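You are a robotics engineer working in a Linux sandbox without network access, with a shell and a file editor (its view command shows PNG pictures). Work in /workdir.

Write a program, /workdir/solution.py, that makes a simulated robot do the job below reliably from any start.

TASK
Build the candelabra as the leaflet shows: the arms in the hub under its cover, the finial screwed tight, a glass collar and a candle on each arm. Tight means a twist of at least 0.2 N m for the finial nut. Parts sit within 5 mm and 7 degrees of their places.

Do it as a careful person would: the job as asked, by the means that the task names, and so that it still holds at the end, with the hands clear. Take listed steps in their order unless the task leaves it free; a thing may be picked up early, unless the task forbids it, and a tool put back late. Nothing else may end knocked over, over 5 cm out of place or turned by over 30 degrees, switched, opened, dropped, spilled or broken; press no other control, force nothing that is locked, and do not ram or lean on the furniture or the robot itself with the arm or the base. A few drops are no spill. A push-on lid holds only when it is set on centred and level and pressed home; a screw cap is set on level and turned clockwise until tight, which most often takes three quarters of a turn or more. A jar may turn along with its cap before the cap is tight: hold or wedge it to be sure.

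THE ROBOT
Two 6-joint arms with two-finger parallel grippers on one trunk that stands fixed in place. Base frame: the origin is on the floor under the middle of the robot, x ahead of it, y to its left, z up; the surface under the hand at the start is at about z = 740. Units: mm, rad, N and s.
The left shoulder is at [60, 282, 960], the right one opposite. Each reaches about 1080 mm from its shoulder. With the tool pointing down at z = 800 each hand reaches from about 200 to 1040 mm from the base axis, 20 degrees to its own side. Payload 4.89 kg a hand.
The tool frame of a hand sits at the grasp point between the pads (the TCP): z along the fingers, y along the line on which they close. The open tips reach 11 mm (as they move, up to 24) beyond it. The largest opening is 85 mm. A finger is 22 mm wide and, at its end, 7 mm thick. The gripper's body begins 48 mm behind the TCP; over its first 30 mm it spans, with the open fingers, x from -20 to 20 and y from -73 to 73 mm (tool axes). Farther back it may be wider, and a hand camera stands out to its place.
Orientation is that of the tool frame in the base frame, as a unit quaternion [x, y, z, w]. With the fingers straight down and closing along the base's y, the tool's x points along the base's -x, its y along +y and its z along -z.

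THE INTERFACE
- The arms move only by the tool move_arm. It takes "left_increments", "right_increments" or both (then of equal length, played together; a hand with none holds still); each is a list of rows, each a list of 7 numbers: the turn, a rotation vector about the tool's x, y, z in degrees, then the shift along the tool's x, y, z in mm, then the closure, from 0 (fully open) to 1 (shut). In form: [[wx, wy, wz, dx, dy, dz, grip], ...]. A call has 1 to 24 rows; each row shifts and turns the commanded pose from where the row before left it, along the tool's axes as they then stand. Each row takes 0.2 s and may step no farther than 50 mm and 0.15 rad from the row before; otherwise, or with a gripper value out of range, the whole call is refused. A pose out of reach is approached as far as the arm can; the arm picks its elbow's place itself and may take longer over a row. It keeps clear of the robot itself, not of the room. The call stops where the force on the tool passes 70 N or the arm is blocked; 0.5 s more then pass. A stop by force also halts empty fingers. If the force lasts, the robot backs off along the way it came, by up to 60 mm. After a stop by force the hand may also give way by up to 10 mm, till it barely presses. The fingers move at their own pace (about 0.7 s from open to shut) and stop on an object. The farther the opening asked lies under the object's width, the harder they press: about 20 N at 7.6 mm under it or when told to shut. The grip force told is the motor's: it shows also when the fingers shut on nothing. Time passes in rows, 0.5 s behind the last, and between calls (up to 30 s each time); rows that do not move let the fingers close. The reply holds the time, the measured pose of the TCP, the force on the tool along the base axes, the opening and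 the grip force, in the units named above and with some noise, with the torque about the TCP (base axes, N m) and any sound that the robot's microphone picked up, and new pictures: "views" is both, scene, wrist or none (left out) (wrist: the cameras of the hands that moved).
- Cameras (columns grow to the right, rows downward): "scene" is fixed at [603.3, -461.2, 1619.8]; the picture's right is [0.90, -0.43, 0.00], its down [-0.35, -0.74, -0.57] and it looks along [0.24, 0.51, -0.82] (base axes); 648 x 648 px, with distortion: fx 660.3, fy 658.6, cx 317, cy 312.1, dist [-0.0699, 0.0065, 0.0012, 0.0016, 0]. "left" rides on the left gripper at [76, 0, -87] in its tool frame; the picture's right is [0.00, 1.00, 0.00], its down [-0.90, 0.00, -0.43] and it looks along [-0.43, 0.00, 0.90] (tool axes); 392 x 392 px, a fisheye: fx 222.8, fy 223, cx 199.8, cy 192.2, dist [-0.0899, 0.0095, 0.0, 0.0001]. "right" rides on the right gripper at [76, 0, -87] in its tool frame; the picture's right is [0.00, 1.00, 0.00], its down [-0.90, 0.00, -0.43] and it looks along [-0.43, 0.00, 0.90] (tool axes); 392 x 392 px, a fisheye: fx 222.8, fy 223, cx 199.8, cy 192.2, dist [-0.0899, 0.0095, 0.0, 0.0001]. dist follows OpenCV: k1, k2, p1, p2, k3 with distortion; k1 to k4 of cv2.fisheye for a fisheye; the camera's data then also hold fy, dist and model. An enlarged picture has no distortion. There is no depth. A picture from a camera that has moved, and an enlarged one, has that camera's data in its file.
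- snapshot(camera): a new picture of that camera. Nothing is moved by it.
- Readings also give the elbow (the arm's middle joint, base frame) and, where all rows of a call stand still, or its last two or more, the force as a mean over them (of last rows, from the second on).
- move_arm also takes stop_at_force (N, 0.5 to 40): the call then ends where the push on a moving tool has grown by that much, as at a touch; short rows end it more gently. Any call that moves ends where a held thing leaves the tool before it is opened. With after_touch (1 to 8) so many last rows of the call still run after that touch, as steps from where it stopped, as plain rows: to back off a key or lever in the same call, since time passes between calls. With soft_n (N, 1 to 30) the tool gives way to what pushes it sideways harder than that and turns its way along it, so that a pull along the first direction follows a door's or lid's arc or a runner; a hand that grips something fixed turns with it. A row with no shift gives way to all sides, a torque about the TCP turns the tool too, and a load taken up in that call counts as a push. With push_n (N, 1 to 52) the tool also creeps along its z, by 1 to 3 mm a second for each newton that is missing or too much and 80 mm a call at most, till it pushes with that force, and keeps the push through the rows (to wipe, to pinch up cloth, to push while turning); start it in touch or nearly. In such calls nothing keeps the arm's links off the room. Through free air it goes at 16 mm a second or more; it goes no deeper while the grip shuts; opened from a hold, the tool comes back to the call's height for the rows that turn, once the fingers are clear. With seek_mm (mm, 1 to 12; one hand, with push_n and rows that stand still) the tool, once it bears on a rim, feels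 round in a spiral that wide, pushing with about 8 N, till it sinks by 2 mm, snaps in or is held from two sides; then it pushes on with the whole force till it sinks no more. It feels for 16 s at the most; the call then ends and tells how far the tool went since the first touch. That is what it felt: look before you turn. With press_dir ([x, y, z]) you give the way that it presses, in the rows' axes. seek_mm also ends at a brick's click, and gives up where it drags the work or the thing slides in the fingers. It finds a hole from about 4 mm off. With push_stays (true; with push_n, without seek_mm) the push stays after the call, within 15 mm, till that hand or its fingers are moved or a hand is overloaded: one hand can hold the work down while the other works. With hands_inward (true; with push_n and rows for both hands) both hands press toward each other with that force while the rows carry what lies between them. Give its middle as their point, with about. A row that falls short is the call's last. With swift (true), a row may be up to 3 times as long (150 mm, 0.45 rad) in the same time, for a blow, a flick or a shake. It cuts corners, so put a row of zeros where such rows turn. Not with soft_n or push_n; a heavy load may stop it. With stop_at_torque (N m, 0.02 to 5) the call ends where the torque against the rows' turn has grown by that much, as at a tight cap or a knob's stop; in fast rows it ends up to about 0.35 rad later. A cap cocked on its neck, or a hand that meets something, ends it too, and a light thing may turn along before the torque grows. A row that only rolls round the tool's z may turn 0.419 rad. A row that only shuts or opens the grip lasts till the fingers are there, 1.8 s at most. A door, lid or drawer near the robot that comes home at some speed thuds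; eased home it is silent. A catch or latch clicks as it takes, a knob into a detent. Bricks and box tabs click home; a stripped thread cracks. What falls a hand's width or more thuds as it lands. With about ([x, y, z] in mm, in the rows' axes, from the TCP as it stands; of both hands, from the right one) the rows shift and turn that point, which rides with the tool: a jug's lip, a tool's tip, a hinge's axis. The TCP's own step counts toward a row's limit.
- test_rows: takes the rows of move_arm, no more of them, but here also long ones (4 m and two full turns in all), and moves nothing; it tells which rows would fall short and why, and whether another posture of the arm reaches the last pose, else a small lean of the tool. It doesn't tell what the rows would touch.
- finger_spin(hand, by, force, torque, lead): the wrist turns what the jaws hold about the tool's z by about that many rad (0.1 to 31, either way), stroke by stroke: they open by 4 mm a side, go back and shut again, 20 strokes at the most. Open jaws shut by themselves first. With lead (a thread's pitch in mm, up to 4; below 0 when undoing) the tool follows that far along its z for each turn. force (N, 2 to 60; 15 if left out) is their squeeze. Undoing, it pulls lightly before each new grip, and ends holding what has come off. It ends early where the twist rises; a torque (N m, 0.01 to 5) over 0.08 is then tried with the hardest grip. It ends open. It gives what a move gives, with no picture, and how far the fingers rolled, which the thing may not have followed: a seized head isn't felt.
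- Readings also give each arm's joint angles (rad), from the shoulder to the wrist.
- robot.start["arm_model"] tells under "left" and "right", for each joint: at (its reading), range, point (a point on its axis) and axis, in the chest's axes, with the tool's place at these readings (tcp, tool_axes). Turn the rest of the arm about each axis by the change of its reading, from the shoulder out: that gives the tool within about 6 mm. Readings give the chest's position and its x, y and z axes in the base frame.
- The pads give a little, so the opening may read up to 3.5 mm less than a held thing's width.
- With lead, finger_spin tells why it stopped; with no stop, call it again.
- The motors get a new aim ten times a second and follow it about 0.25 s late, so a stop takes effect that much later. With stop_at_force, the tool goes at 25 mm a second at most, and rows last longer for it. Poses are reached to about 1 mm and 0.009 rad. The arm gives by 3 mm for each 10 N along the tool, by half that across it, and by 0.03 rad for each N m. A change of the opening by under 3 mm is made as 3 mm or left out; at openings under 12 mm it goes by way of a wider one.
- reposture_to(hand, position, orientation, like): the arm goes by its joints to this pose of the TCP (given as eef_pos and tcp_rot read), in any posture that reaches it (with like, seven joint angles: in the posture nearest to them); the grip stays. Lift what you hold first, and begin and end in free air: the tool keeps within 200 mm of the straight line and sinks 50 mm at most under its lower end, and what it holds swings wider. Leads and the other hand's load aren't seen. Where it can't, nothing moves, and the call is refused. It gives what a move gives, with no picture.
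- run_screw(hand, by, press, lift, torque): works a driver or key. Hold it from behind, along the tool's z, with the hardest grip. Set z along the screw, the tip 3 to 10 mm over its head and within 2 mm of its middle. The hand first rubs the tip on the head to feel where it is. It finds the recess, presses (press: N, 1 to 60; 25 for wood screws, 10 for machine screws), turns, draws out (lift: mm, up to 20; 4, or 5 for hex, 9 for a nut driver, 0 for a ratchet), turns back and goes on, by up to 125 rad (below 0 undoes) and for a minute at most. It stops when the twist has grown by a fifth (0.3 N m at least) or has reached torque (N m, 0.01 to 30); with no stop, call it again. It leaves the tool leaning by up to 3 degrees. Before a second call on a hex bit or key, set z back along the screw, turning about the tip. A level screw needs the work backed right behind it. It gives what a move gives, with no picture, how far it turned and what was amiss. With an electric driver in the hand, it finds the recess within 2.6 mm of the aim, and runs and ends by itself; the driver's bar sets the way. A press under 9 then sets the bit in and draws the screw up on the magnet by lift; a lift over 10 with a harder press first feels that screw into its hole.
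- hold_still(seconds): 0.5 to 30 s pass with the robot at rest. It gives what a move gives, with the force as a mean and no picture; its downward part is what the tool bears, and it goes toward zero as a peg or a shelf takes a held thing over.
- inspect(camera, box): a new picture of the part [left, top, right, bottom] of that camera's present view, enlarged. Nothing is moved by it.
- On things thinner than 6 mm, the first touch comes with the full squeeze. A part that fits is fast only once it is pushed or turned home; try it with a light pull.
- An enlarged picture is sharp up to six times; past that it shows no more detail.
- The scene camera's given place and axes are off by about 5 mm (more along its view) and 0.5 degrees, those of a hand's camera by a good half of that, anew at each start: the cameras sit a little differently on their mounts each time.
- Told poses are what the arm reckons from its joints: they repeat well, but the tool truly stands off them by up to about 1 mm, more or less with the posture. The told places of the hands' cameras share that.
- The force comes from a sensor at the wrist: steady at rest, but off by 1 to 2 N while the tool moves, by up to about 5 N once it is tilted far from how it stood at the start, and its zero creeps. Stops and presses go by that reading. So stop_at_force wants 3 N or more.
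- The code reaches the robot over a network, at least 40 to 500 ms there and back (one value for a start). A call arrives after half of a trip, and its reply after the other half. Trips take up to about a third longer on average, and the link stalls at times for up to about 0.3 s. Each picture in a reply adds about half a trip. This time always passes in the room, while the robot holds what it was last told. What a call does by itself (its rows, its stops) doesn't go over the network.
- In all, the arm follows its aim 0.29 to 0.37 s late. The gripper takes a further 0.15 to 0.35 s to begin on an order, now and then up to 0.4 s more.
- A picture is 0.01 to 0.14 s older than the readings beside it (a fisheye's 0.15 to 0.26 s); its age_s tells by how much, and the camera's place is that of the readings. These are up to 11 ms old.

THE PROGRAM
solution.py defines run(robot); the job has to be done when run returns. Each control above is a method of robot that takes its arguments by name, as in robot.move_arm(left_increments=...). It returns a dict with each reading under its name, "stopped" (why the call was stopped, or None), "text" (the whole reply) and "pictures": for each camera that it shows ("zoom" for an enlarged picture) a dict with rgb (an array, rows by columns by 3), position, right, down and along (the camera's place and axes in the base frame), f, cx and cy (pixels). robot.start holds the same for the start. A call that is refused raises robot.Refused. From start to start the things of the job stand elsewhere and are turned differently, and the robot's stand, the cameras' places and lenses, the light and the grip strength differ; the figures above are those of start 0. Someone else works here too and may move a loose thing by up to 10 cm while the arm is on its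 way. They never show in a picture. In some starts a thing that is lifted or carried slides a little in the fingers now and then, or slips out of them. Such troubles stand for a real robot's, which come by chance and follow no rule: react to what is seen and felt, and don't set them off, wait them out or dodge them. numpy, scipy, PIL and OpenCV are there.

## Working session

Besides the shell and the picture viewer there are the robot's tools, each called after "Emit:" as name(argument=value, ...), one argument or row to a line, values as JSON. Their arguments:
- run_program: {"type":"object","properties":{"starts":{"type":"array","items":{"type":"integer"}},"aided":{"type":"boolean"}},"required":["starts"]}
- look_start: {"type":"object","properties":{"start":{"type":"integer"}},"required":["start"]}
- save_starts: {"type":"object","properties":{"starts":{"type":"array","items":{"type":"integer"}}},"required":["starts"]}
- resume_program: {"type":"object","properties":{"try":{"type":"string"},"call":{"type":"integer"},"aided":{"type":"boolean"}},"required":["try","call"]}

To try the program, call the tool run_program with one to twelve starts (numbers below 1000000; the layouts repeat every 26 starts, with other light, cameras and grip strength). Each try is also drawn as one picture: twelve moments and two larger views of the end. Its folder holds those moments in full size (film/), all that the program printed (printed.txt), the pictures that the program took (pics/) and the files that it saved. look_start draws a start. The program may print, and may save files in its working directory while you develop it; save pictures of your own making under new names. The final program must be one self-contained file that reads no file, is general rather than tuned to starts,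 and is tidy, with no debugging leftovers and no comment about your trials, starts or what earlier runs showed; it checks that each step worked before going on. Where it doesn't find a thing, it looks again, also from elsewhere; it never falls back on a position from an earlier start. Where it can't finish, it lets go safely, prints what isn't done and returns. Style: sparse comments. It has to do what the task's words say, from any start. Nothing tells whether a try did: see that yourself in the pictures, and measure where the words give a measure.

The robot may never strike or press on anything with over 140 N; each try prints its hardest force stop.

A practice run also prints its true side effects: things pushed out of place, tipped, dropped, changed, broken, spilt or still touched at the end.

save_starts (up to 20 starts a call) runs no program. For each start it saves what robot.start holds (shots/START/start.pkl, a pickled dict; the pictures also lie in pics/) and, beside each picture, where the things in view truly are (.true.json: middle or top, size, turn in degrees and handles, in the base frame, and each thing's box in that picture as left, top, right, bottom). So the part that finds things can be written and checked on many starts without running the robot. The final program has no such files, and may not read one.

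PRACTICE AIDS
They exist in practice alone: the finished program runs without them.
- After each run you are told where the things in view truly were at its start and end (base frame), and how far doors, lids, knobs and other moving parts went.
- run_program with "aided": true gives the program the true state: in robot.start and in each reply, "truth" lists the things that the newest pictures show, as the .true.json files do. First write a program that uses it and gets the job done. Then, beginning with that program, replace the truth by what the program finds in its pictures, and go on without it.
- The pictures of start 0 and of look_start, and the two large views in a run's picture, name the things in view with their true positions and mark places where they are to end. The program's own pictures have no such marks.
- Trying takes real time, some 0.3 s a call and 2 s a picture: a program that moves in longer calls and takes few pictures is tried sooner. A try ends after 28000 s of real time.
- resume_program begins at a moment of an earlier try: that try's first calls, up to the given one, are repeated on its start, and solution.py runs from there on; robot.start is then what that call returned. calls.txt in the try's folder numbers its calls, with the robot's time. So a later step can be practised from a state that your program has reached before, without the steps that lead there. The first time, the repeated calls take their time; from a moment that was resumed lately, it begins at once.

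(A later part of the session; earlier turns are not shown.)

```bash
cd /workdir && sed -n 1,520p solution.py
```

```text
"""Builds the candelabra in the leaflet's order: bead, hub, arms, cover, finial, collars, candles.

The parts are found by fitting edge models of them to the hand cameras' pictures. Each is grasped, righted by way of
the table or the other hand if need be, lined up with its seat by eye, lowered by touch, and looked at again.
Lengths are in mm, and poses are 4 x 4 matrices in the base frame.
"""
import collections
import contextlib
import copy
import functools
import heapq
import itertools

import numpy as np
import cv2
from scipy import ndimage
from scipy.interpolate import CubicSpline
from scipy.spatial.transform import Rotation

HANDS = ('left', 'right')
EX, EY, EZ = np.eye(3)
DOWN = np.diag([-1.0, 1.0, -1.0])
TABLE, BOARD, TALLEST, TRUNK = 740.0, 748.0, 850.0, 235.0


# ---------------------------------------------------------------- geometry

def norm(v):
    return np.linalg.norm(v, axis=-1)


def unit(v):
    v = np.asarray(v, float)
    return v / np.maximum(norm(v), 1e-9)[..., None]


def rot(axis, degrees):
    v = np.radians(np.asarray(degrees, float))[..., None] * np.asarray(axis, float)
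    return Rotation.from_rotvec(v.reshape(-1, 3)).as_matrix().reshape(v.shape[:-1] + (3, 3))


def pose(R=np.eye(3), p=(0, 0, 0)):
    R, p = np.asarray(R, float), np.asarray(p, float)
    T = np.zeros(np.broadcast_shapes(R.shape[:-2], p.shape[:-1]) + (4, 4))
    T[..., :3, :3], T[..., :3, 3], T[..., 3, 3] = R, p, 1
    return T


def inv(T):
    Rt = np.swapaxes(T[..., :3, :3], -1, -2)
    return pose(Rt, -(Rt @ T[..., :3, 3:])[..., 0])


def apply(T, P):
    P = np.asarray(P, float)
    if P.ndim == 1:
        return T[..., :3, :3] @ P + T[..., :3, 3]
    return P @ np.swapaxes(T[..., :3, :3], -1, -2) + T[..., None, :3, 3]


def moved(T, d):
    return pose(T[..., :3, :3], T[..., :3, 3] + d)


def turned(T, v, about):
    R = Rotation.from_rotvec(v).as_matrix()
    return pose(R, about - R @ about) @ T


def turn_between(A, B):
    return Rotation.from_matrix(B[:3, :3] @ A[:3, :3].T).as_rotvec()


def swing(a, b):
    c = np.cross(a, b)
    return unit(c) * np.arctan2(norm(c), np.dot(a, b))


def angle(a, b):
    return np.degrees(np.arccos(np.clip(np.sum(unit(a) * unit(b), -1), -1, 1)))


def heading(v):
    return np.degrees(np.arctan2(v[..., 1], v[..., 0]))


def level(degrees):
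    return rot(EZ, degrees) @ EX


def line(A, B, step=40.0, turn=0.14):
    v, d = turn_between(A, B), B[:3, 3] - A[:3, 3]
    n = max(1, int(np.ceil(max(norm(d) / step, norm(v) / turn))))
    s = np.arange(1, n + 1)[:, None] / n
    return pose(Rotation.from_rotvec(s * v).as_matrix() @ A[:3, :3], A[:3, 3] + s * d)


def between(points, s):
    return np.stack([np.interp(s, range(len(points)), column) for column in np.transpose(points)], -1)


def lattice(*axes):
    return np.stack(np.meshgrid(*axes, indexing='ij'), -1).reshape(-1, len(axes)).astype(float)


class Chain:
    """Kinematics of one arm, in the elbow-up posture that it starts in."""
    UPPER, FORE, ASIDE, WRIST, TOOL = 425.0, 392.0, 135.0, 100.0, 242.0

    def __init__(self, hand, start):
        model = start['arm_model'][hand]
        self.side = 1 if hand == 'left' else -1
        self.base = np.add(start['chest position'], model['point'][0])
        self.limits = np.degrees(np.delete(model['range'], 2, 0))

    def forward(self, q):
        s = self.side
        q1, q2, q3, q4, q5, q6 = np.moveaxis(q, -1, 0)
        plane = rot(EZ, -s * q1)
        elbow = self.UPPER * rot(EY, q2) @ EZ
        wrist = elbow + self.FORE * rot(EY, q2 + q3) @ EZ
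        pitch = rot(EY, q2 + q3 - q4)
        knuckle = wrist - s * self.ASIDE * EY
        links = np.stack([elbow, wrist, knuckle, knuckle + self.WRIST * pitch @ EX], -2)
        links = links @ np.swapaxes(plane, -1, -2) + self.base
        R = plane @ pitch @ rot(EX, s * (q5 - 90)) @ rot(EZ, s * q6) @ DOWN
        return pose(R, links[..., 3, :] + self.TOOL * R[..., 2]), links

    def balls(self, q):
        """Points along the links. The upper arm runs as far aside of the forearm as the hand does."""
        T, links = self.forward(q)
        joints = np.concatenate([links, apply(T, (0, 0, -225))[..., None, :]], -2)
        upper = np.array([(0.6, -1, 1, 0, 0), (0.8, -1, 1, 0, 0), (1, -1, 1, 0, 0), (1, -0.5, 0.5, 0, 0)])
        lower = between(np.eye(5), [0, 0.3, 0.5, 0.68, 0.85, 1, 1.5, 2, 2.5, 3, 4])
        return self.base + np.r_[upper, lower] @ (joints - self.base)

    def tour(self, stops, pace, point=None):
        """Tool poses through the stops, `pace` of a longest row apart. The joints go straight, or else the point."""
        def at(s):
            tools = self.forward(between(stops, s))[0]
            if point is None:
                return tools
            return moved(tools, between(apply(self.forward(stops)[0], point), s) - apply(tools, point))

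        s = np.linspace(0, len(stops) - 1, 40 * len(stops) - 39)
        steps = inv(at(s[:-1])) @ at(s[1:])
        effort = np.maximum(norm(steps[:, :3, 3]) / 44, Rotation.from_matrix(steps[:, :3, :3]).magnitude() / 0.135)
        effort = np.r_[0, np.cumsum(effort + 1e-6)]
        return at(np.interp(np.linspace(0, effort[-1], int(np.ceil(effort[-1] / pace)) + 1)[1:], effort, s))

    def inverse(self, T):
        """Joint angles in degrees, and the slack: under 0 the pose is out of reach, from 1 on it is easy."""
        s, R = self.side, T[..., :3, :3]
        w = T[..., :3, 3] - self.TOOL * R[..., 2] - self.base
        r = np.sqrt(np.maximum(w[..., 0] ** 2 + w[..., 1] ** 2 - self.ASIDE ** 2, 1))
        yaw = heading(w) + np.degrees(np.arctan2(s * self.ASIDE, r))
        R = rot(EZ, -yaw) @ R
        bend = np.degrees(np.arcsin(np.clip(R[..., 1, 2], -1, 1)))
        pitch = np.degrees(np.arctan2(-R[..., 0, 2], -R[..., 2, 2]))
        roll = heading((rot(EX, -bend) @ rot(EY, -pitch) @ R @ DOWN)[..., 0])
        x = r - self.WRIST * np.cos(np.radians(pitch))
        z = w[..., 2] + self.WRIST * np.sin(np.radians(pitch))
        span = np.hypot(x, z)
        fold = np.arccos(np.clip((span ** 2 - self.UPPER ** 2 - self.FORE ** 2) / (2 * self.UPPER * self.FORE), -1, 1))
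        lift = np.arctan2(x, z) - np.arctan2(self.FORE * np.sin(fold), self.UPPER + self.FORE * np.cos(fold))
        lift, fold = np.degrees(lift), np.degrees(fold)
        q = np.stack([-s * yaw, lift, fold, lift + fold - pitch, 90 + s * bend, s * roll], -1)
        room = np.minimum(q - self.limits[:, 0], self.limits[:, 1] - q).min(-1)
        ahead = self.base[0] + x * np.cos(np.radians(yaw)) + np.minimum(s * self.ASIDE * np.sin(np.radians(yaw)), 0)
        slack = np.min([(self.UPPER + self.FORE - 10 - span) / 50, (span - 300) / 50, (room - 4) / 20,
                        (ahead - TRUNK) / 50, (68 + s * bend) / 25, (53 - s * bend) / 15,
                        (110 - np.abs(pitch)) / 10], 0)
        return q, slack


# ---------------------------------------------------------------- shapes

def resample(points, step):
    points = np.asarray(points, float)
    s = np.r_[0, np.cumsum(norm(np.diff(points, axis=0)))]
    t = np.linspace(0, s[-1], max(2, int(round(s[-1] / step)) + 1))
    return np.stack([np.interp(t, s, c) for c in points.T], -1)


def box_distance(P, centre, half):
    d = np.abs(P - centre) - half
    return norm(np.maximum(d, 0)) + np.minimum(d.max(-1), 0)


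class Field:
    """Signed distance to a filled polygon or a curve in a plane, as a table."""

    def __init__(self, points, filled, cell=0.25):
        self.cell, self.low = cell, points.min(0) - 12
        size = np.ceil((points.max(0) + 12 - self.low) / cell).astype(int)
        mask = np.zeros(size, np.uint8)
        corners = [np.round((points - self.low)[:, ::-1] / cell * 16).astype(np.int32)]
        if filled:
            cv2.fillPoly(mask, corners, 1, shift=4)
        else:
            cv2.polylines(mask, corners, False, 1, shift=4)
        self.table = (ndimage.distance_transform_edt(mask == 0) - ndimage.distance_transform_edt(mask) + mask) * cell

    def __call__(self, a, b):
        i, j = (a - self.low[0]) / self.cell + 0.5, (b - self.low[1]) / self.cell + 0.5
        ci, cj = np.clip(i, 0, self.table.shape[0] - 1), np.clip(j, 0, self.table.shape[1] - 1)
        return np.hypot(self.table[ci.astype(int), cj.astype(int)], self.cell * np.hypot(i - ci, j - cj)) * \
            np.sign(self.table[ci.astype(int), cj.astype(int)] + 1e-9)


class Shape:
    """A rigid thing: its distance field, points on its skin, and the edges that it shows from a given eye."""

    def __init__(self, name, step=2.0):
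        self.name, self.step, self.zones, self.usual = name, step, ('z',), (0, 180)
        self.solids, self.skins, self.pairs, self.creases, self.glimpses = [], [], [], [], {}

    def patch(self, P, N):
        both = np.concatenate([P, N], -1)
        self.pairs.append(np.stack([both, np.roll(both, 1, 1)], -2).reshape(-1, 2, 6))
        self.pairs.append(np.stack([both[:-1], both[1:]], -2).reshape(-1, 2, 6))

    def crease(self, P, tangent, first, second, weight):
        self.creases.append(np.concatenate(
            [*np.broadcast_arrays(P, tangent, first, second), np.full((len(P), 1), weight)], -1))

    def lathe(self, profile, at=(0, 0, 0)):
        """The profile runs anticlockwise in (radius, height); a third number weighs that corner's edge."""
        C = np.array([p[:2] for p in profile], float)
        sides = unit(np.diff(C, axis=0))
        faces = sides[:, ::-1] * [1, -1]

        def spin(rz, count):
            a = np.arange(count) * 2 * np.pi / count
            return np.stack(np.broadcast_arrays(rz[..., :1] * np.cos(a), rz[..., :1] * np.sin(a), rz[..., 1:]), -1)

        def count_for(radius):
            return max(12, int(2 * np.pi * radius / self.step))

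        for i, face in enumerate(faces):
            rz = resample(C[i:i + 2], self.step)
            rz, count = (rz[1:] + rz[:-1]) / 2, count_for(C[i:i + 2, 0].max())
            outer = face[0] > -0.01
            if outer:
                self.skins.append(spin(rz, count).reshape(-1, 3) + at)
            if outer and face[0] > 0.01:
                self.patch(spin(rz, max(count, 36)) + at, spin(np.tile(face, (len(rz), 1)), max(count, 36)))
            if i and C[i, 0] > 0:
                count, before = count_for(C[i, 0]), faces[i - 1]
                ring = spin(C[i], count)
                weight = profile[i][2] if len(profile[i]) > 2 else float(angle(before, face) > 25)
                self.crease(ring + at, unit(np.cross(EZ, ring)), spin(before, count), spin(face, count), weight)
        field = Field(np.r_[C, C[::-1] * [-1, 1]], True)
        self.solids.append(lambda P: field(np.hypot(P[..., 0] - at[0], P[..., 1] - at[1]), P[..., 2] - at[2]))
        return self

    def tube(self, curve, radius):
        C = resample(curve, self.step)
        side = unit(np.gradient(C, axis=0)) @ [[0, 0, 1], [-1, 0, 0]]
        a = np.arange(18)[:, None] * np.pi / 9
        N = side[:, None] * np.cos(a) + EY * np.sin(a)
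        P = (C @ [[1, 0, 0], [0, 0, 1]])[:, None] + radius * N
        self.patch(P, N)
        self.skins.append(P.reshape(-1, 3))
        field = Field(curve, False)
        self.solids.append(lambda Q: np.hypot(field(Q[..., 0], Q[..., 2]), Q[..., 1]) - radius)
        return self

    def prism(self, corners, top, up=EZ, weight=1.0, hole=False):
        """Edges of a flat polygon that runs anticlockwise about `up`, and of the walls that go `top` down from it."""
        corners = np.asarray(corners, float)
        sides = unit(np.roll(corners, -1, 0) - corners)
        walls = np.cross(sides, up) * (-1 if hole else 1)
        for i, corner in enumerate(corners):
            P = resample([corner, corners[(i + 1) % len(corners)]], self.step)
            P = (P[1:] + P[:-1]) / 2
            self.crease(P, sides[i], up, walls[i], weight)
            if top:
                self.crease(P - top * up, sides[i], -up, walls[i], weight)
                P = resample([corner, corner - top * up], self.step)
                self.crease((P[1:] + P[:-1]) / 2, up, walls[i - 1], walls[i], weight)
        return self

    def box(self, low, high, weight=1.0):
        (x0, y0, z0), (x1, y1, z1) = low, high
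        self.prism([(x0, y0, z1), (x1, y0, z1), (x1, y1, z1), (x0, y1, z1)], z1 - z0, weight=weight)
        centre, half = np.add(low, high) / 2, np.subtract(high, low) / 2
        P = lattice(*[resample([[a], [b]], self.step)[:, 0] for a, b in zip(low, high)])
        self.skins.append(P[box_distance(P, centre, half) > -0.01])
        self.solids.append(lambda Q: box_distance(Q, centre, half))
        return self

    def socket(self, centre, depth, weight):
        solid, middle = self.solids.pop(), np.subtract(centre, [0, 0, depth / 2 - 5])
        self.solids.append(lambda P: np.maximum(solid(P), -box_distance(P, middle, (5.5, 4.5, depth / 2 + 5))))
        return self.prism(opening_of(*centre), 0, weight=weight, hole=True)

    def finish(self, **facts):
        self.__dict__.update(facts)
        skin = np.concatenate(self.skins)
        self.skin = skin[np.unique(np.round(skin / (2 * self.step)), axis=0, return_index=True)[1]]
        self.middle = (skin.min(0) + skin.max(0)) / 2
        self.reach = norm(skin - self.middle).max()
        self.pairs = np.concatenate(self.pairs) if self.pairs else np.zeros((0, 2, 6))
        self.offsets = np.sum(self.pairs[..., :3] * self.pairs[..., 3:], -1)
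        self.normals = np.ascontiguousarray(self.pairs[..., 3:].reshape(-1, 3))
        self.creases = np.concatenate(self.creases)
        self.strides = np.cumsum(np.minimum(1.2 + 0.15 * np.arange(40), 3.5))
        self.strides = self.strides[self.strides < 2 * self.reach, None]
        return self

    def distance(self, P):
        return np.min([solid(P) for solid in self.solids], 0)

    def covers(self, eye, P):
        ray, gap = unit(eye - P), self.middle - P
        nearest = np.sum(gap * ray, -1)
        hit = (np.sum(gap * gap, -1) - nearest ** 2 < self.reach ** 2) & (nearest > -self.reach)
        if hit.any():
            steps = np.maximum(nearest[hit] - self.reach, 1.0) + np.arange(0, min(2 * self.reach, 170), 2.5)[:, None]
            hit[hit] = (self.distance(P[hit] + steps[..., None] * ray[hit]) < np.minimum(0.1 * steps - 0.2, 0.8)).any(0)
        return hit

    def likelihood(self, R):
        tilt = angle(R[..., :3, 2], EZ)
        return np.where((tilt >= self.usual[0]) & (tilt <= self.usual[1]), 1.0, 0.65)

    def zone(self, P):
        axis, *cuts = self.zones
        return np.searchsorted(cuts, np.hypot(P[:, 0], P[:, 1]) if axis == 'r' else P[:, 'xyz'.index(axis)])

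    def glimpse(self, direction):
        """An equal number of edge points and normals from each zone, as seen from afar."""
        key = tuple(np.round(direction * 6).astype(int))
        if key not in self.glimpses:
            P, N, weight, _ = self.edges(self.middle + 500 * unit(key), 2.0)
            zone, picks = self.zone(P), []
            for k in range(3):
                share = weight * (zone == k) if np.sum(zone == k) > 4 else weight
                marks = (np.arange(PROBES) + 0.3 + 0.2 * k) / PROBES * share.sum()
                picks.append(np.searchsorted(np.cumsum(share), marks))
            self.glimpses[key] = np.array([P[picks] - self.middle, N[picks]]).reshape(2, -1, 3)
        return self.glimpses[key]

    def edges(self, eye, spacing=None):
        """Edge points seen from the eye, the normals of their planes of sight, weights, and which are outlines."""
        g = (self.normals @ eye).reshape(-1, 2) - self.offsets
        cross = g[:, 0] * g[:, 1] < 0
        s = (g[cross, :1] / (g[cross, :1] - g[cross, 1:]))
        rim = self.pairs[cross, 0] * (1 - s) + self.pairs[cross, 1] * s
        C = self.creases
        sight = unit(eye - C[:, :3])
        first, second = np.sum(C[:, 6:9] * sight, -1), np.sum(C[:, 9:12] * sight, -1)
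        outline = first * second < 0
        across = np.cross(C[:, 3:6], sight)
        keep = (outline | ((first > 0) & (C[:, 12] > 0))) & (norm(across) > 0.25)
        across = unit(across[keep])
        across *= np.sign(np.sum(across * (C[keep, 6:9] + C[keep, 9:12]), -1) + 1e-9)[:, None]
        P, N = np.r_[rim[:, :3], C[keep, :3]], np.r_[unit(rim[:, 3:]), across]
        weight = np.r_[np.full(len(rim), 0.7), np.where(outline[keep], np.maximum(C[keep, 12], 0.7), C[keep, 12])]
        outline = np.r_[np.ones(len(rim), bool), outline[keep]]
        if spacing:
            cell = np.round(P / spacing) @ [1, 1e3, 1e6]
            pick = np.unique(cell, return_index=True)[1]
            P, N, weight, outline = P[pick], N[pick], weight[pick], outline[pick]
        ray = P + self.strides[:, None] * unit(eye - P)
        seen = (self.distance(ray).min(0) > -0.3) & (self.distance(P + 0.4 * N * outline[:, None]) > -0.3)
        return P[seen], N[seen], weight[seen], outline[seen]


# ---------------------------------------------------------------- the kit

SEAT, BEAD_HEIGHT, HUB_TOP, HUB_HEIGHT, COVER_HEIGHT, ROD_TOP = 40.0, 46.0, 29.7, 41.0, 22.0, 162.0
SOCKET_RADIUS, PEG, HEAD, CUP, PAN, CUP_FLOOR, CUP_RIM = 19.1, 25.5, 11.5, 80.0, 10.8, 16.0, 38.8


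def opening_of(x, y, z):
    return np.array([(-1, -1, 0), (1, -1, 0), (1, 1, 0), (-1, 1, 0)]) * [5.25, 4.25, 0] + [x, y, z]


def attitudes(tilts, turns):
    return np.array([rot(EZ, turn) @ rot(EX, tilt) for tilt in tilts for turn in turns])


def around(step):
    return np.arange(0, 360, step)


def attitudes_all(step):
    tilts = np.arange(0, 181, step)
    counts = np.maximum(np.round(360 / step * np.sin(np.radians(tilts))), 1)
    return np.concatenate([rot(EZ, around(360 / count)) @ rot(EX, tilt) for tilt, count in zip(tilts, counts)])


def make_parts():
    flat, tipped = attitudes([0], [0]), attitudes([14], around(60))
    over = np.r_[attitudes([180], [0]), attitudes([166], around(60))]
    any_way = np.r_[flat, tipped, over, attitudes([35, 90, 145], around(20))]

    foot = Shape('foot', 3.0).lathe([
        (0, 0), (60, 0), (60, 5.8), (48, 10.5, 0), (36, 15.5, 0), (19.9, 21.6, 1), (8.5, 27, 0), (14, SEAT - 1, 0),
        (14, SEAT), (4, SEAT, 0.5), (4, ROD_TOP - 1, 0.5), (3.2, ROD_TOP, 1.5), (0, ROD_TOP)])
    foot.finish(zones=('z', 15, 45), rests=flat)

    belly = [(25.9 * np.cos(a), 23 + 25.9 * np.sin(a), 0) for a in np.linspace(-1.093, 1.093, 9)]
    bead = Shape('bead').lathe([(4.5, 1.5, 2), (6.1, 0, 2), *belly, (4.5, BEAD_HEIGHT, 2), (4.5, 1.5)])
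    bead.finish(zones=('r', 8), rests=attitudes_all(18))

    hub = Shape('hub').lathe([(4.5, 1.5), (6.1, 0), (27.5, 0, 0.5), (29, 1.5, 0.5), (29, HUB_TOP), (10, HUB_TOP, 0.5),
                              (10, HUB_HEIGHT), (4.5, HUB_HEIGHT), (4.5, 1.5)])
    for turn in around(120):
        hub.prism(opening_of(SOCKET_RADIUS, 0, HUB_TOP) @ rot(EZ, turn).T, 0, weight=2.0, hole=True)
    spun = (np.r_[flat, tipped][:, None] @ rot(EZ, np.arange(0, 120, 15))).reshape(-1, 3, 3)
    hub.finish(zones=('r', 11, 26), usual=(0, 28),
               rests=np.r_[spun, attitudes([90], around(15)), attitudes([158], around(30)), over])

    knots = [(9, 5), (18, 4.85), (28, 0.5), (38, -10.2), (50, -19), (64, -21), (73, -17), (81, 0)]
    arm = Shape('arm').box((-5, -4, -PEG), (5, 4, 0)).box((-5, -5.75, 0), (10.4, 5.75, 10.45))
    arm.tube(CubicSpline(np.arange(8), knots)(np.linspace(0, 7, 80)), 3.85)
    arm.lathe([(0, -0.4), (4.5, -0.4, 0.5), (18, 7.75, 0.7), (18, PAN), (12.5, PAN, 0.5), (12.5, CUP_RIM),
               (10.9, CUP_RIM), (9.6, CUP_RIM - 1.2, 0.5), (9.6, CUP_FLOOR, 0.3), (0, CUP_FLOOR)], (CUP, 0, 0))
    lies = [(0, 2), (25, 0), (52, -5), (70, 0), (86, 5), (102, 7), (94, 18), (140, 0), (180, 0)]
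    lies = [rot(EY, -pitch) @ rot(EX, roll) for tilt, pitch in lies for roll in {tilt, -tilt % 360}]
    arm.finish(zones=('x', 12, 61), usual=(0, 115), rests=(rot(EZ, around(6))[:, None] @ lies).reshape(-1, 3, 3))

    cover = Shape('cover').lathe([
        (4.6, 1.5), (6.2, 0), (27, 0), (27.3, 5), (26.2, 11), (22.3, 16.5, 0), (18.3, 20.5, 0), (11, COVER_HEIGHT, 0),
        (4.6, COVER_HEIGHT, 2), (4.6, 1.5)])
    cover.finish(zones=('r', 8), usual=(0, 28), rests=any_way)

    finial = Shape('finial', 1.5).lathe([
        (0, 12), (3.8, 12, 0.3), (3.8, 1), (5.4, 0), (10.8, 0, 0), (13.8, 2.25), (13.8, 15.4), (5.15, 21.3, 0.7),
        (8.05, 28.5), (1.6, 42), (0, 42)])
    finial.finish(zones=('z', 8, 20), usual=(55, 130), rests=np.r_[flat, tipped, attitudes([72, 90, 112], around(10))])

    collar = Shape('collar').lathe([(13.45, 1.5), (15, 0), (19, 0, 0), (24.4, 3, 0), (28.1, 8, 0), (29, 14, 0),
                                    (27.2, 20), (13.45, 20), (13.45, 1.5)])
    collar.finish(zones=('r', 16), usual=(0, 28), rests=any_way)

    candle = Shape('candle').lathe([(0, 0), (8, 0), (9, 1), (9.3, 75.7), (7.1, 87.85, 0), (2.1, 94), (0, 94)])
    candle.finish(zones=('z', 40, 74), usual=(0, 10), rests=np.r_[flat, attitudes([70, 90, 108], around(6))])
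    return [foot, bead, hub, arm, cover, finial, collar, candle]


def make_fixtures():
    headings = attitudes([0], np.arange(-120, -59, 2))
    rack = Shape('rack', 4.0).box((-120, -125, 0), (120, 125, 8))
    for y in (-80, 0, 80):
        rack.box((-47, y - 8, 8), (-31, y + 8, 13), 0.5)
        rack.box((-108.5, y - 9, 8), (-87.5, y + 9, 29), 0.5).socket((-98, y, 29), 19, 1.0)
    rack.lathe([(0, 8), (4, 8), (4, 18), (2.5, 19), (0, 19)], (76, -67, 0)).finish(zones=('z', 8.5), rests=headings)

    tray = Shape('tray', 4.0).box((-120, -125, 0), (120, 125, 8))
    for x in (-75, 0, 75):
        tray.lathe([(11, 8), (17.5, 8), (17.5, 24), (11, 24), (11, 8)], (x, 85, 0))
    tray.finish(zones=('z', 8.5), rests=headings)

    slope = unit([0, -260, 151])
    sheet = np.array([(-210, 0, 5), (210, 0, 5), (210, 151, 265), (-210, 151, 265)], float)
    leaflet = Shape('leaflet', 8.0).prism(sheet, 0, slope)
    leaflet.skins.append(np.linspace(resample(sheet[[0, 3]], 8), resample(sheet[[1, 2]], 8), 53).reshape(-1, 3))
    leaflet.solids.append(lambda P: np.maximum(box_distance(P, (0, 96, 132), (210, 97, 133)), (P - sheet[0]) @ slope))
    leaflet.finish(zones=('x', -209, 209), rests=attitudes([0], np.arange(-106, -73, 1.0)))
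    leaflet.reach += 30
    return [rack, tray, leaflet]


# ---------------------------------------------------------------- the hand

MOUNT = pose(np.array([(0, 1, 0), unit([-0.9028, 0, -0.43]), unit([-0.43, 0, 0.9028])]).T, (76, 0, -87))


def fingertip(opening):
    return np.sqrt(57.15 ** 2 - (opening / 2 - 4.5) ** 2) - 32.2


def pad_shape(opening):
    tip, corner, half, length = fingertip(opening) - 0.5, 4.3, 11.2, 37.5
    a = np.linspace(0, np.pi / 2, 4)
    end = np.c_[half - corner + corner * np.cos(a), tip - corner + corner * np.sin(a)]
    outline = np.r_[[(half, tip - length)], end, end[::-1] * [-1, 1], [(-half, tip - length)]]
    shape = Shape('pads', 1.5)
    for side in (1, -1):
        y = side * (opening / 2 + 0.4)
        face = np.insert(outline, 1, y, 1)
        shape.prism(face[::side], 6.4, -side * EY)
        seam = resample([(half, y + side * 1.3, tip - length), (half, y + side * 1.3, tip - corner)], 1.5)
        shape.crease(seam, EZ, EX, EX, 1.0)
        shape.skins.append(face)
        centre = (0, y + side * 3.2, tip - length / 2 - 1)
        shape.solids.append(functools.partial(box_distance, centre=centre, half=(half, 3.2, length / 2 - 1)))
    return shape.finish()


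class Gripper:
    """The hand at one opening, as boxes in the tool frame; each skin point has the room that it wants."""
    name = 'hand'

    def __init__(self, opening):
        w, tip = opening / 2, fingertip(opening)
        boxes = []

        def bar(a, b, wide, thick, room):
            a, b = np.array(a, float), np.array(b, float)
            along = unit(b - a)
            side = EX if abs(along[0]) < 0.5 else EY
            frame = pose(np.c_[side, np.cross(along, side), along], (a + b) / 2)
            boxes.append((frame, (wide / 2, thick / 2, norm(b - a) / 2), room))

        crank = np.radians(-4 + 44 * (1 - opening / 85))
        for s in (1, -1):
            elbow = (0, s * (31 + 33 * np.cos(crank)), -90 + 33 * np.sin(crank))
            bar((0, s * (w + 3.4), tip - 37.5), (0, s * (w + 3.4), tip), 22, 6.8, 0)
            bar((0, s * (w + 10), tip - 42), (0, s * (w + 10), tip - 6.5), 22, 6.5, 0)
            bar((0, s * (w + 8), tip - 40), (0, s * 13, -90), 36, 12, 2)
            bar((0, s * (w + 6), tip - 45), (0, s * (w + 33), tip - 51), 26, 13, 2)
            bar((0, s * (w + 26), tip - 48), elbow, 24, 14, 3)
            bar((0, s * 30, -88), elbow, 24, 16, 3)
        bar((0, 0, -48), (0, 0, -66), 32, 50, 1.5)
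        bar((0, 0, -66), (0, 0, -100), 36, 82, 2)
```

```bash
cd /workdir && sed -n 1068,1560p solution.py
```

```text
# ---------------------------------------------------------------- moving and looking

BOLD, WARY, CARRYING = range(3)


class Trouble(Exception):
    """Something went otherwise than planned; the step is taken up again from a new look."""


class NoWay(Trouble):
    """No clear way to a goal was found, and the arm has not set out."""


class Hand:
    def __init__(self, name, start):
        self.name, self.chain = name, Chain(name, start)
        self.lens = {key: start['pictures'][name][key] for key in ('f', 'fy', 'cx', 'cy', 'dist')}
        self.mount, self.closure, self.stalls = MOUNT, 0.0, 0
        self.load = self.grasp = self.other = None
        self.home = pose(DOWN, (560, self.chain.side * 470, 1080))
        self.read(start)

    def read(self, reply):
        if self.name + '_eef_pos' in reply:
            get = lambda key: np.array(reply[f'{self.name}_{key}'], float)
            self.T = pose(Rotation.from_quat(get('tcp_rot')).as_matrix(), get('eef_pos'))
            self.opening, self.force, self.torque = float(get('opening')), get('wrist_force'), get('ft_torque')
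            if self.load:
                self.load.T = self.T @ inv(self.grasp.tool)

    @property
    def joints(self):
        return self.chain.inverse(self.T)[0]

    @property
    def parked(self):
        return norm(self.T[:3, 3] - self.home[:3, 3]) < 10

    def body(self, T=None, opening=None):
        T, opening = (self.T, self.opening) if T is None else (T, opening)
        balls = self.chain.balls(self.chain.inverse(T)[0])
        return [Thing(gripper(round(opening)), T)] + [Thing(Ball(), pose(p=p)) for p in balls]

    def strain(self, tools, margin=0.05):
        """How awkward the tool poses are: infinite out of reach."""
        slack = self.chain.inverse(tools)[1]
        cost = 3 * np.maximum(1 - slack, 0) ** 2 + (angle(tools[..., :3, 2], -EZ) / 40) ** 2
        return np.where(slack < margin, np.inf, cost)


def least_gaps(P, wanted, things):
    gaps = P[..., 2] - TABLE
    low, high = P.min((0, 1)), P.max((0, 1))
    for thing in things:
        middle, reach = thing.middle, thing.shape.reach + np.max(wanted) + 25
        if norm(np.clip(middle, low, high) - middle) < reach:
            near = np.sum((P - middle) ** 2, -1) < reach ** 2
            if near.any():
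                gaps[near] = np.minimum(gaps[near], thing.distance(P[near]))
    return np.minimum((gaps - wanted).min(1), 25)


def room(hand, tools, opening, things, least_slack=0.0):
    """The gap that the arm keeps to the table and the things at each of the tool poses."""
    claw, (q, slack) = gripper(round(opening)), hand.chain.inverse(tools)
    gaps = np.minimum(least_gaps(apply(tools, claw.skin), claw.room, things),
                      least_gaps(hand.chain.balls(q), Ball.reach + 5, things))
    return np.where(slack < least_slack, -99, gaps)


def back(T, distance):
    return moved(T, -np.asarray(distance, float)[..., None] * T[..., :3, 2])


def above(T, distance):
    return moved(T, np.asarray(distance, float)[..., None] * EZ)


class Rig:
    """The two hands among the things on the table."""

    def __init__(self, robot):
        self.robot, self.table, self.things, self.ghosts = robot, None, [], []
        self.hands = left, right = [Hand(name, robot.start) for name in HANDS]
        left.other, right.other = right, left

    def call(self, control, **arguments):
        try:
            reply = getattr(self.robot, control)(**arguments)
        except self.robot.Refused as refusal:
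            raise Trouble(f'{control} was refused: {refusal}')
        for hand in self.hands:
            hand.read(reply)
            if hand.load and hand.opening < max(hand.grasp.width - 9, 3):
                thing, hand.load, thing.lost = hand.load, None, True
                raise Trouble(f'the {thing.name} slipped out of the fingers')
        return reply

    def rest(self, seconds=0.5):
        self.call('hold_still', seconds=seconds)

    def follow(self, hand, path, **options):
        """Takes the tool through the poses, and tells why it stopped if it did."""
        for first in range(0, len(path), 24):
            poses = np.concatenate([hand.T[None], path[first:first + 24]])
            poses = np.concatenate([poses[:1], line(*poses[:2], 48, 0.145), poses[2:]])
            steps = inv(poses[:-1]) @ poses[1:]
            turns = np.degrees(Rotation.from_matrix(steps[:, :3, :3]).as_rotvec())
            rows = np.c_[turns, steps[:, :3, 3], np.full(len(steps), hand.closure)].tolist()
            for part in (rows[:-24], rows[-24:]):
                stopped = part and self.call('move_arm', **{hand.name + '_increments': part}, **options)['stopped']
                if stopped:
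                    return stopped
        return None

    def glide(self, hand, T, step=25.0):
        self.go(hand, line(hand.T, T, step, 0.1))

    def go(self, hand, path):
        stopped = self.follow(hand, path)
        if stopped or norm(hand.T[:3, 3] - path[-1, :3, 3]) > 8:
            self.rest(1.0)
            if stopped or norm(hand.T[:3, 3] - path[-1, :3, 3]) > 8:
                hand.stalls += 1
                raise Trouble(f'the {hand.name} arm did not get there: {stopped}')

    def feel(self, hand, T, force, step):
        """Goes straight toward the pose, and tells whether something stopped it."""
        return bool(self.follow(hand, line(hand.T, T, step, 0.05), stop_at_force=force))

    def grip(self, hand, opening):
        hand.closure = float(np.clip(1 - opening / 85, 0, 1))
        if abs(hand.opening - opening) > 2:
            self.call('move_arm', **{hand.name + '_increments': [[0, 0, 0, 0, 0, 0, hand.closure]]})

    def obstacles(self, hand):
        """What the hand has to keep off. The ghosts stand where a part may have been left on the candelabra."""
        things = [thing for thing in self.things if thing is not hand.load and not thing.lost]
        return things + hand.other.body() + ([] if hand.load else self.ghosts)

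    def clearance(self, hand, tools, things):
        gaps = room(hand, tools, hand.opening, things, min(hand.chain.inverse(hand.T)[1] - 0.15, 0))
        if hand.load:
            gaps = np.minimum(gaps, least_gaps(apply(tools @ inv(hand.grasp.tool), hand.load.shape.skin), 0, things))
        return gaps

    def inward(self, P):
        """A step from the point away from the table's edges."""
        return np.r_[np.clip(np.clip(P[:2], *self.table + [[130], [-130]]) - P[:2], -90, 90), 0]

    def detours(self, hand, goal, care):
        """The stops of ways to the goal: none, then ever higher, then nearer the shoulder, then to all sides."""
        heights = np.arange(max(min(hand.T[2, 3], goal[2, 3]) + 30, 890) + 50 * hand.stalls, 1180, 40)
        raised = [[above(T, max(height - T[2, 3], 0)) for T in (hand.T, goal)] for height in heights]
        if care == CARRYING and norm(inward := self.inward(hand.load.middle)) > 20:
            for low in [moved(hand.T, inward + 0.7 * norm(inward) * EZ)], []:
                yield from ([*low, moved(first, inward), last] for first, last in raised[:5])
        if not hand.stalls:
            yield []
        for inward, stops in itertools.product([0] if care == CARRYING else [0, 70, 160], raised):
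            yield [moved(T, inward * unit((hand.chain.base - T[:3, 3]) * [1, 1, 0])) for T in stops]
        for shifts in () if care else np.random.default_rng(hand.stalls).normal((-30, 0, 70), 90, (60, 2, 3)):
            yield [moved(T, shift) for T, shift in zip((hand.T, goal), shifts)]

    def route(self, hand, goal):
        """Tool poses of a clear way to the goal, or None; if it can, high over the things and not off the table."""
        things, ends, skin = self.obstacles(hand), np.array([hand.T, goal]), gripper(round(hand.opening)).skin[::5]
        if hand.load:
            skin = np.r_[skin, apply(inv(hand.grasp.tool), hand.load.shape.skin[::5])]
        gaps, lows = np.maximum(self.clearance(hand, ends, things) - 1, -2), apply(ends, skin)[..., 2].min(1)
        for care in (CARRYING, WARY, BOLD)[not hand.load:]:
            point = apply(inv(hand.T), hand.load.middle) if care == CARRYING else None
            for stops in self.detours(hand, goal, care):
                q, slack = hand.chain.inverse(np.array([hand.T, *stops, goal]))
                if slack[1:].min() < 0:
                    continue
                tools = hand.chain.tour(q, 0.3, point)
                away = tools[:, None, :3, 3] - ends[:, :3, 3]
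                floor = np.minimum((lows - 12 + 0.7 * norm(away[..., :2])).min(1), TALLEST)
                if care and (apply(tools, skin)[..., 2].min(1) < floor).any():
                    continue
                if point is not None and np.abs(np.diff(hand.chain.inverse(tools)[0], axis=0)).max(initial=0) > 8:
                    continue
                wanted = np.minimum((gaps + 0.12 * bool(care) * norm(away)).min(1), 15)
                if (self.clearance(hand, tools, things) >= wanted).all():
                    return hand.chain.tour(q, 0.45 if hand.load else 1.0, point)
        return None

    def travel(self, hand, goal):
        """Takes the tool to the goal. If the way is shut or the arms have stalled, the other one goes home first."""
        if norm(goal[:3, 3] - hand.T[:3, 3]) < 1 and norm(turn_between(hand.T, goal)) < 0.01:
            return
        path, other = self.route(hand, goal), hand.other
        stalled = (hand.stalls + other.stalls) % 2 and not other.load
        if not other.parked and (stalled or path is None and (goal is hand.home or not other.load)):
            if (aside := self.route(other, other.home)) is not None:
                self.go(other, aside)
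                path = self.route(hand, goal)
        if path is None:
            raise NoWay(f'there is no clear way for the {hand.name} arm')
        self.go(hand, path)

    def park(self, hand):
        if not hand.parked:
            self.travel(hand, hand.home)

    def picture(self, hand, P, size):
        """An enlarged picture, about so many mm wide, of the point."""
        lens, q = hand.lens, apply(inv(hand.T @ hand.mount), P)
        off = np.radians(angle(q, EZ))
        off *= np.polyval([*lens['dist'][::-1], 1], off ** 2)
        centre = [lens['cx'], lens['cy']] + off * unit(q[:2]) * [lens['f'], lens['fy']]
        half = np.clip(lens['f'] * np.arctan(size / 2 / norm(q)), 33, 150)
        centre = np.clip(centre, half, 392 - half)
        reply = self.call('inspect', camera=hand.name, box=np.r_[centre - half, centre + half].tolist())
        view = View(reply['pictures']['zoom'], hand.T @ hand.mount).behind(hand.body()[:1] + hand.other.body())
        return view

    def calibrate(self, hand, tool):
        """Finds how the camera sits on the hand from the look of its open pads, and tells whether it could."""
        self.travel(hand, tool)
        self.rest()
        pads, across = pad_shape(hand.opening), np.arange(-9, 10, 3)
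        views = [self.picture(hand, apply(hand.T, (0, y, -8)), 60).changed(camera=MOUNT, screens=[]) for y in (45, -45)]
        starts = pose(p=lattice(across, across, (-12, -4, 4, 12)) @ MOUNT[:3, :3].T)
        rough = [fit(pads, start, views, FINE[:4], leash(pads, pose(), 50, 0.05), 2.5) for start in starts]
        T = fit(pads, max(rough, key=lambda T: support(pads, T, views)), views, (*FINE[2:], 0.35, 0.25, 0.25), rounds=3)
        if support(pads, T, views, 0.3) > 0.4 and norm(turn_between(pose(), T)) < np.radians(1.8):
            hand.mount = inv(T) @ MOUNT
        return hand.mount is not MOUNT

    def aim(self, hand, P, size, taken=(), hiding=(), slants=(0, 20, 35, 50), side=None, avoid=()):
        """Brings the camera to where it sees the point well: from the given side, or a side not yet taken."""
        distances = (215, 270) if size < 220 else (300, 360)
        looks = lattice(around(20), slants, [-60, -30, 0, 30, 60, 90, -90, 180], distances)
        R = rot(EZ, looks[:, 0]) @ rot(EY, -looks[:, 1]) @ rot(EZ, looks[:, 2]) @ rot(EY, 8) @ DOWN
        sights = rot(EZ, looks[:, 0]) @ rot(EY, -looks[:, 1]) @ -EZ
        eyes = P - looks[:, 3:] * sights
        tools = pose(R, eyes - R @ hand.mount[:3, 3])
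        q = hand.chain.inverse(tools)[0]
        cost = 0.4 * hand.strain(tools) + norm(q - hand.joints) / 90 + looks[:, 3] / 150
        if side is not None:
            cost += (angle(side, -sights) / 12) ** 2
        elif taken:
            cost += sum((np.maximum(65 - angle(eye - P, -sights), 0) / 17) ** 2 for eye in taken)
        else:
            cost += ((looks[:, 1] - 25) / 20) ** 2
        things, blocked = self.obstacles(hand) + list(avoid), []
        probes = P + 0.2 * size * np.r_[np.eye(3), -np.eye(3)[:2], [[0, 0, 0]]]
        queue = [(cost[k], k, False) for k in np.argsort(cost)[:400] if np.isfinite(cost[k])]
        self.grip(hand, 85)
        while queue and len(blocked) < 5:
            total, k, weighed = heapq.heappop(queue)
            if not weighed:
                hidden = [t.shape.covers(apply(inv(t.T), eyes[k]), apply(inv(t.T), probes)) for t in hiding]
                heapq.heappush(queue, (total + 8 * np.mean(np.any(hidden, 0)), k, True))
            elif all(norm(q[k] - q[j]) > 45 for j in blocked) and self.clearance(hand, tools[k, None], things)[0] >= 20:
                if (path := self.route(hand, tools[k])) is not None:
                    self.go(hand, path)
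                    self.rest()
                    return True
                blocked.append(k)
        return False

    def look_around(self, hand, P, size, count, taken=(), hiding=(), **wishes):
        views = []
        if not hand.other.load:
            self.park(hand.other)
        while len(views) < count and self.aim(hand, P, size, [view.eye for view in [*taken, *views]], hiding, **wishes):
            views.append(self.picture(hand, P, size))
        return views


# ---------------------------------------------------------------- keeping track of the parts

PLAIN = {'collar': 0.4, 'cover': 0.38, 'bead': 0.36, 'hub': 0.3, 'candle': 0.38, 'arm': 0.3, 'finial': 0.3,
         'foot': 0.25}
SURE = {'collar': 0.35, 'cover': 0.25, 'bead': 0.33, 'hub': 0.25, 'candle': 0.24, 'arm': 0.22, 'finial': 0.24,
        'foot': 0.2}
SEATED = {'collar': 0.23, 'cover': 0.27, 'bead': 0.22, 'hub': 0.22, 'candle': 0.13, 'arm': 0.15, 'finial': 0.15}
LONG = ('arm', 'candle')


class Scout(Rig):
    def __init__(self, robot):
        super().__init__(robot)
        self.kit, self.built = {shape.name: shape for shape in make_parts() + make_fixtures()}, []

    def others(self, *excepted):
        return [thing for thing in self.things if not thing.lost and thing not in excepted]

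    def free_hand(self, P):
        return min(self.hands, key=lambda hand: norm(P - hand.chain.base) + 1e4 * bool(hand.load))

    def survey(self, shift=0.0):
        views = []
        for hand, ys in zip(self.hands, ((620, 420, 220), (-460, -270, -90, 60))):
            stations = pose(rot(EY, -14) @ DOWN, lattice([770 - shift], np.add(ys, shift), [1075]))
            self.grip(hand, 85)
            if hand.mount is MOUNT and not any(self.calibrate(hand, tool) for tool in stations):
                raise Trouble(f'the {hand.name} camera does not see its fingers')
            for tool in stations:
                self.travel(hand, tool)
                self.rest()
                views += [self.picture(hand, (x, tool[1, 3], BOARD), 375) for x in (690, 900)]
            self.park(hand)
        return views

    def take_stock(self):
        self.things, views = [], self.survey()
        self.table = table_corners(views)
        for names in STOCK:
            missing = self.find(names, views)
            for shift in (60, -35):
                if missing:
                    missing = self.find(missing, self.survey(shift), patience=10)
            if missing:
                raise Trouble(f'the {missing[0]} was not found')

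    def find(self, names, views, near=None, doubt=False, patience=5):
        """Adds things of these names that the views show, doubtful ones after a close look. Returns the names left."""
        low, high = self.table + [(-5, 20), (60 * doubt, -20)]
        if names == ['leaflet']:
            low, high = (1030, -150), (1140, 400)
        elif near is not None:
            low, high = np.maximum(low, near[:2] - 150), np.minimum(high, near[:2] + 150)
        views = without(views, self.others(), self.table, names == ['finial'])
        names, pool, barred = list(names), [], []
        while names and len(barred) < patience:
            known = self.others()
            for name in dict.fromkeys(names):
                if name == 'arm' or name not in [thing.name for thing in pool]:
                    seeds, tries = holders(name, known), 3 if name in FIXTURES else 10
                    pool += candidates(self.kit[name], views, known, self.table, low, high, seeds, tries, barred)
            pool = [thing for thing in pool if not thing.intrudes(known, 6)]
            if not pool:
                break
            for thing in pool:
                cups = holders('candle', known) if thing.name == 'candle' else []
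                housed = any(norm(cup[:3, 3] - thing.T[:3, 3]) < 8 for cup in cups)
                thing.score = rate(thing, views) * (1.7 if housed else 1)
            best = max(pool, key=lambda thing: thing.score)
            pool.remove(best)
            if not doubt and best.score >= PLAIN.get(best.name, 0.12) or best.name in SURE and self.examine(best):
                self.things.append(best)
                names.remove(best.name)
                views = without(views, [best])
            else:
                barred.append(best)
            pool = [t for t in pool if t.name in names and t.score > 0.15 and norm(t.middle - best.middle) > 25]
        return names

    def sharpen(self, thing, views):
        """Fits the thing closely to the views, past the things that hide some of it."""
        views = [view.behind(thing.near(self.others(thing), 40)) for view in views]
        thing.T = fit(thing.shape, thing.T, views, FINE)
        if angle(thing.T[:3, 2], EZ) < 3 and thing.name != 'arm':
            thing.T = fit(thing.shape, thing.T, views, FINE[2:], standing()[:2])
        return rate(thing, views, 0.45)

    def examine(self, thing):
        """Looks closely at the place of a loose thing. Updates its pose, or tells that it is not there."""
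        P, shape, known = thing.middle, thing.shape, self.others(thing)
        hand, views = self.free_hand(P), []
        seeds = [thing.T] + [T for T in holders(thing.name, known) if norm(T[:2, 3] - P[:2]) < 60]
        for count, enough in ((2, 1.3), (1, 0.9)):
            views += self.look_around(hand, P, 2 * shape.reach + 60, count, views, thing.near(known, 150))
            clean = without(views, [t for t in thing.near(known, 100) if t.name not in BOARDS])
            pool = candidates(shape, clean, known, self.table, P[:2] - 45, P[:2] + 45, seeds, 6,
                              enough=1.5 * SURE[thing.name])
            bare = without(views, thing.near(known, 100), self.table, fixtures=True)
            pool = [t for t in pool if norm(t.middle - P) < 70 and not t.intrudes(known, 6) and rate(t, bare) > 0.05]
            pool = sorted(pool, key=lambda t: -rate(t, clean))[:3]
            if pool and thing.name == 'bead':
                pool = [self.find_bore(hand, pool[0], views, thing.near(known, 150))]
            best = max(pool, key=lambda t: self.sharpen_as(t, thing, views), default=None)
            if best and best.score > enough * SURE[thing.name] * shape.likelihood(best.T):
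                thing.T, thing.score = best.T, best.score
                return True
            if not best or best.score < 0.5 * SURE[thing.name]:
                break
        return False

    def find_bore(self, hand, bead, views, near):
        """The bead turned to where its bore is. Takes more views till one looks into the bore."""
        for _ in range(4):
            seen = [view.behind(near) for view in views]
            best = max(bores(bead, seen), key=lambda trial: mouth(trial, seen)[0], default=bead)
            plain, slant = mouth(best, seen)
            if plain > 0.4 and slant < 40:
                break
            side = best.T[:3, 2] * np.sign(best.T[2, 2]) if plain > 0.4 else None
            views += self.look_around(hand, bead.middle, 110, 1, views, near, slants=(0, 20, 35, 50, 62, 72), side=side)
        return best

    def examine_on(self, thing, place):
        """Looks whether the thing is at its place or on the way down to it, and updates its pose."""
        hand, shape, views = self.free_hand(place.point), thing.shape, []
        goals, heights = place.goals[:8 if thing.name == 'hub' else 1], np.arange(0, min(place.depth, 40) + 4, 4)
        thing.lost, self.ghosts = True, place.ghosts(shape)
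        for count in (2, 1, 1):
            P = apply(goals[0], shape.middle)
            views += self.look_around(hand, P, 2 * shape.reach + 70, count, views, self.built)
            pool = [Thing(shape, above(goal, height)) for goal in goals for height in heights]
            best = max(pool, key=lambda trial: self.sharpen(trial, views))
            if best.score > SEATED[thing.name]:
                thing.T, thing.lost = best.T, False
            if not 0.55 < best.score / SEATED[thing.name] < 1.4:
                break
        return not thing.lost

    def sharpen_as(self, trial, thing, views):
        was, thing.lost = thing.lost, True
        score = self.sharpen(trial, views)
        thing.lost = was
        return score

    def recover(self, thing):
        """Finds a thing that is not where it was: nearby first, then anywhere on the table."""
        thing.lost, P = True, np.r_[np.clip(thing.middle[:2], *self.table), BOARD]
        if self.find([thing.name], self.look_around(self.free_hand(P), P, 340, 3), P, doubt=True):
            if all(self.find([thing.name], self.survey(shift), doubt=True, patience=8) for shift in (0, 60)):
                raise Trouble(f'the {thing.name} was not found again')
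        self.things.remove(thing)
        return self.things[-1]

    def aligned(self, view, anchors, screens):
        """The view with its camera shifted so that the anchors are where they are known to be."""
        group, seen = Group(anchors), view.behind(screens)
        D = nudged(group, pose(), seen, 0.01)
        score = support(group, D, [seen], 0.45)
        if score > 0.2 and norm(apply(D, group.middle) - group.middle) < 2.5:
            return view.changed(camera=inv(D) @ view.camera)
        return view

    def riders(self, seat):
        return [seat] + [rider for thing in self.built if thing.seat is seat for rider in self.riders(thing)]

    def track(self, anchors, views, follow=True):
        """Tells whether the first anchor is about where it was; `follow` updates it and the parts that it bears."""
        group, seat = Group(anchors), anchors[0]
        tilt = 0.6 if seat.name == 'arm' and len(views) > 1 else 0.1
        turns = {'foot': 0.02, 'hub': (tilt, tilt, 4), 'arm': (tilt, tilt, 2)}[seat.name]
        ties = leash(group, pose(), (3, 3, 50), turns) + [tie_point(seat.T[:3, 3], EZ, seat.T[:3, 3], 0.2)]
        D = fit(group, pose(), views, (3,) + FINE, ties)
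        score = support(group, D, views, 0.45)
        there = score > (0.17 if len(views) < 2 else 0.145)
        for thing in self.riders(seat) if there and follow else ():
            thing.T = D @ thing.T
        return there

    def load_view(self, hand, thing):
        return self.picture(hand, thing.middle, 2 * thing.shape.reach + 30).behind(thing.near(self.others(thing), 40))

    def settle_load(self, hand, T, views):
        shape, turns = hand.load.shape, (0.4, 5, 0.4) if hand.grasp.width < 15 else (1.5, 5, 1.5)
        T = fit(shape, T, views, (3,) + FINE, leash(shape, T, 2, turns, hand.T[:3, :3]))
        return support(shape, T, views, 0.45), T

    def check_load(self, hand, view):
        """Tells from one view whether the part sits in the fingers as it did, and if so makes its pose more exact."""
        thing, shape = hand.load, hand.load.shape
        T = nudged(shape, thing.T, view)
        score, shift = support(shape, T, [view], 0.45), norm(T[:3, 3] - thing.T[:3, 3])
        firm = shift < 2.2 and score > max(0.8 * SURE[thing.name], 0.8 * self.settle_load(hand, thing.T, [view])[0])
        if firm:
            self.regrasp(hand, T)
        return firm

    def measure_load(self, hand, views):
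        """Finds from two views how the part sits in the fingers, where it may have slid."""
        thing, shape, axes = hand.load, hand.load.shape, hand.T[:3, :3]
        score, T = self.settle_load(hand, thing.T, views)
        if score < 1.6 * SURE[thing.name]:
            pivot, far = apply(hand.T, (fingertip(hand.grasp.width) - 6) * EZ), 15 if thing.name in LONG else 5
            slides = [moved(turned(thing.T, 0.1 * turn * axes[:, 1], pivot), axes @ [x, 0, z])
                      for turn, x, z in lattice(np.arange(-far, far + 1), (0, 5, -5), (0, 5, 11, -5))]
            slides.sort(key=lambda slid: -support(shape, slid, views, 2.0))
            best = max((self.settle_load(hand, slid, views) for slid in slides[:6]), key=lambda pair: pair[0])
            if best[0] > 1.2 * score:
                score, T = best
        if score < 0.7 * SURE[thing.name]:
            raise Trouble(f'the {thing.name} is not seen in the fingers')
        swung = angle(thing.T[:3, 2], T[:3, 2]) > 20
        self.regrasp(hand, T)
        if swung:
            hand.grasp = hand.grasp._replace(kind='loose')
            raise Trouble(f'the {thing.name} has swung round in the fingers')

    def regrasp(self, hand, T):
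        hand.load.T, hand.grasp = T, hand.grasp._replace(tool=inv(T) @ hand.T)
```

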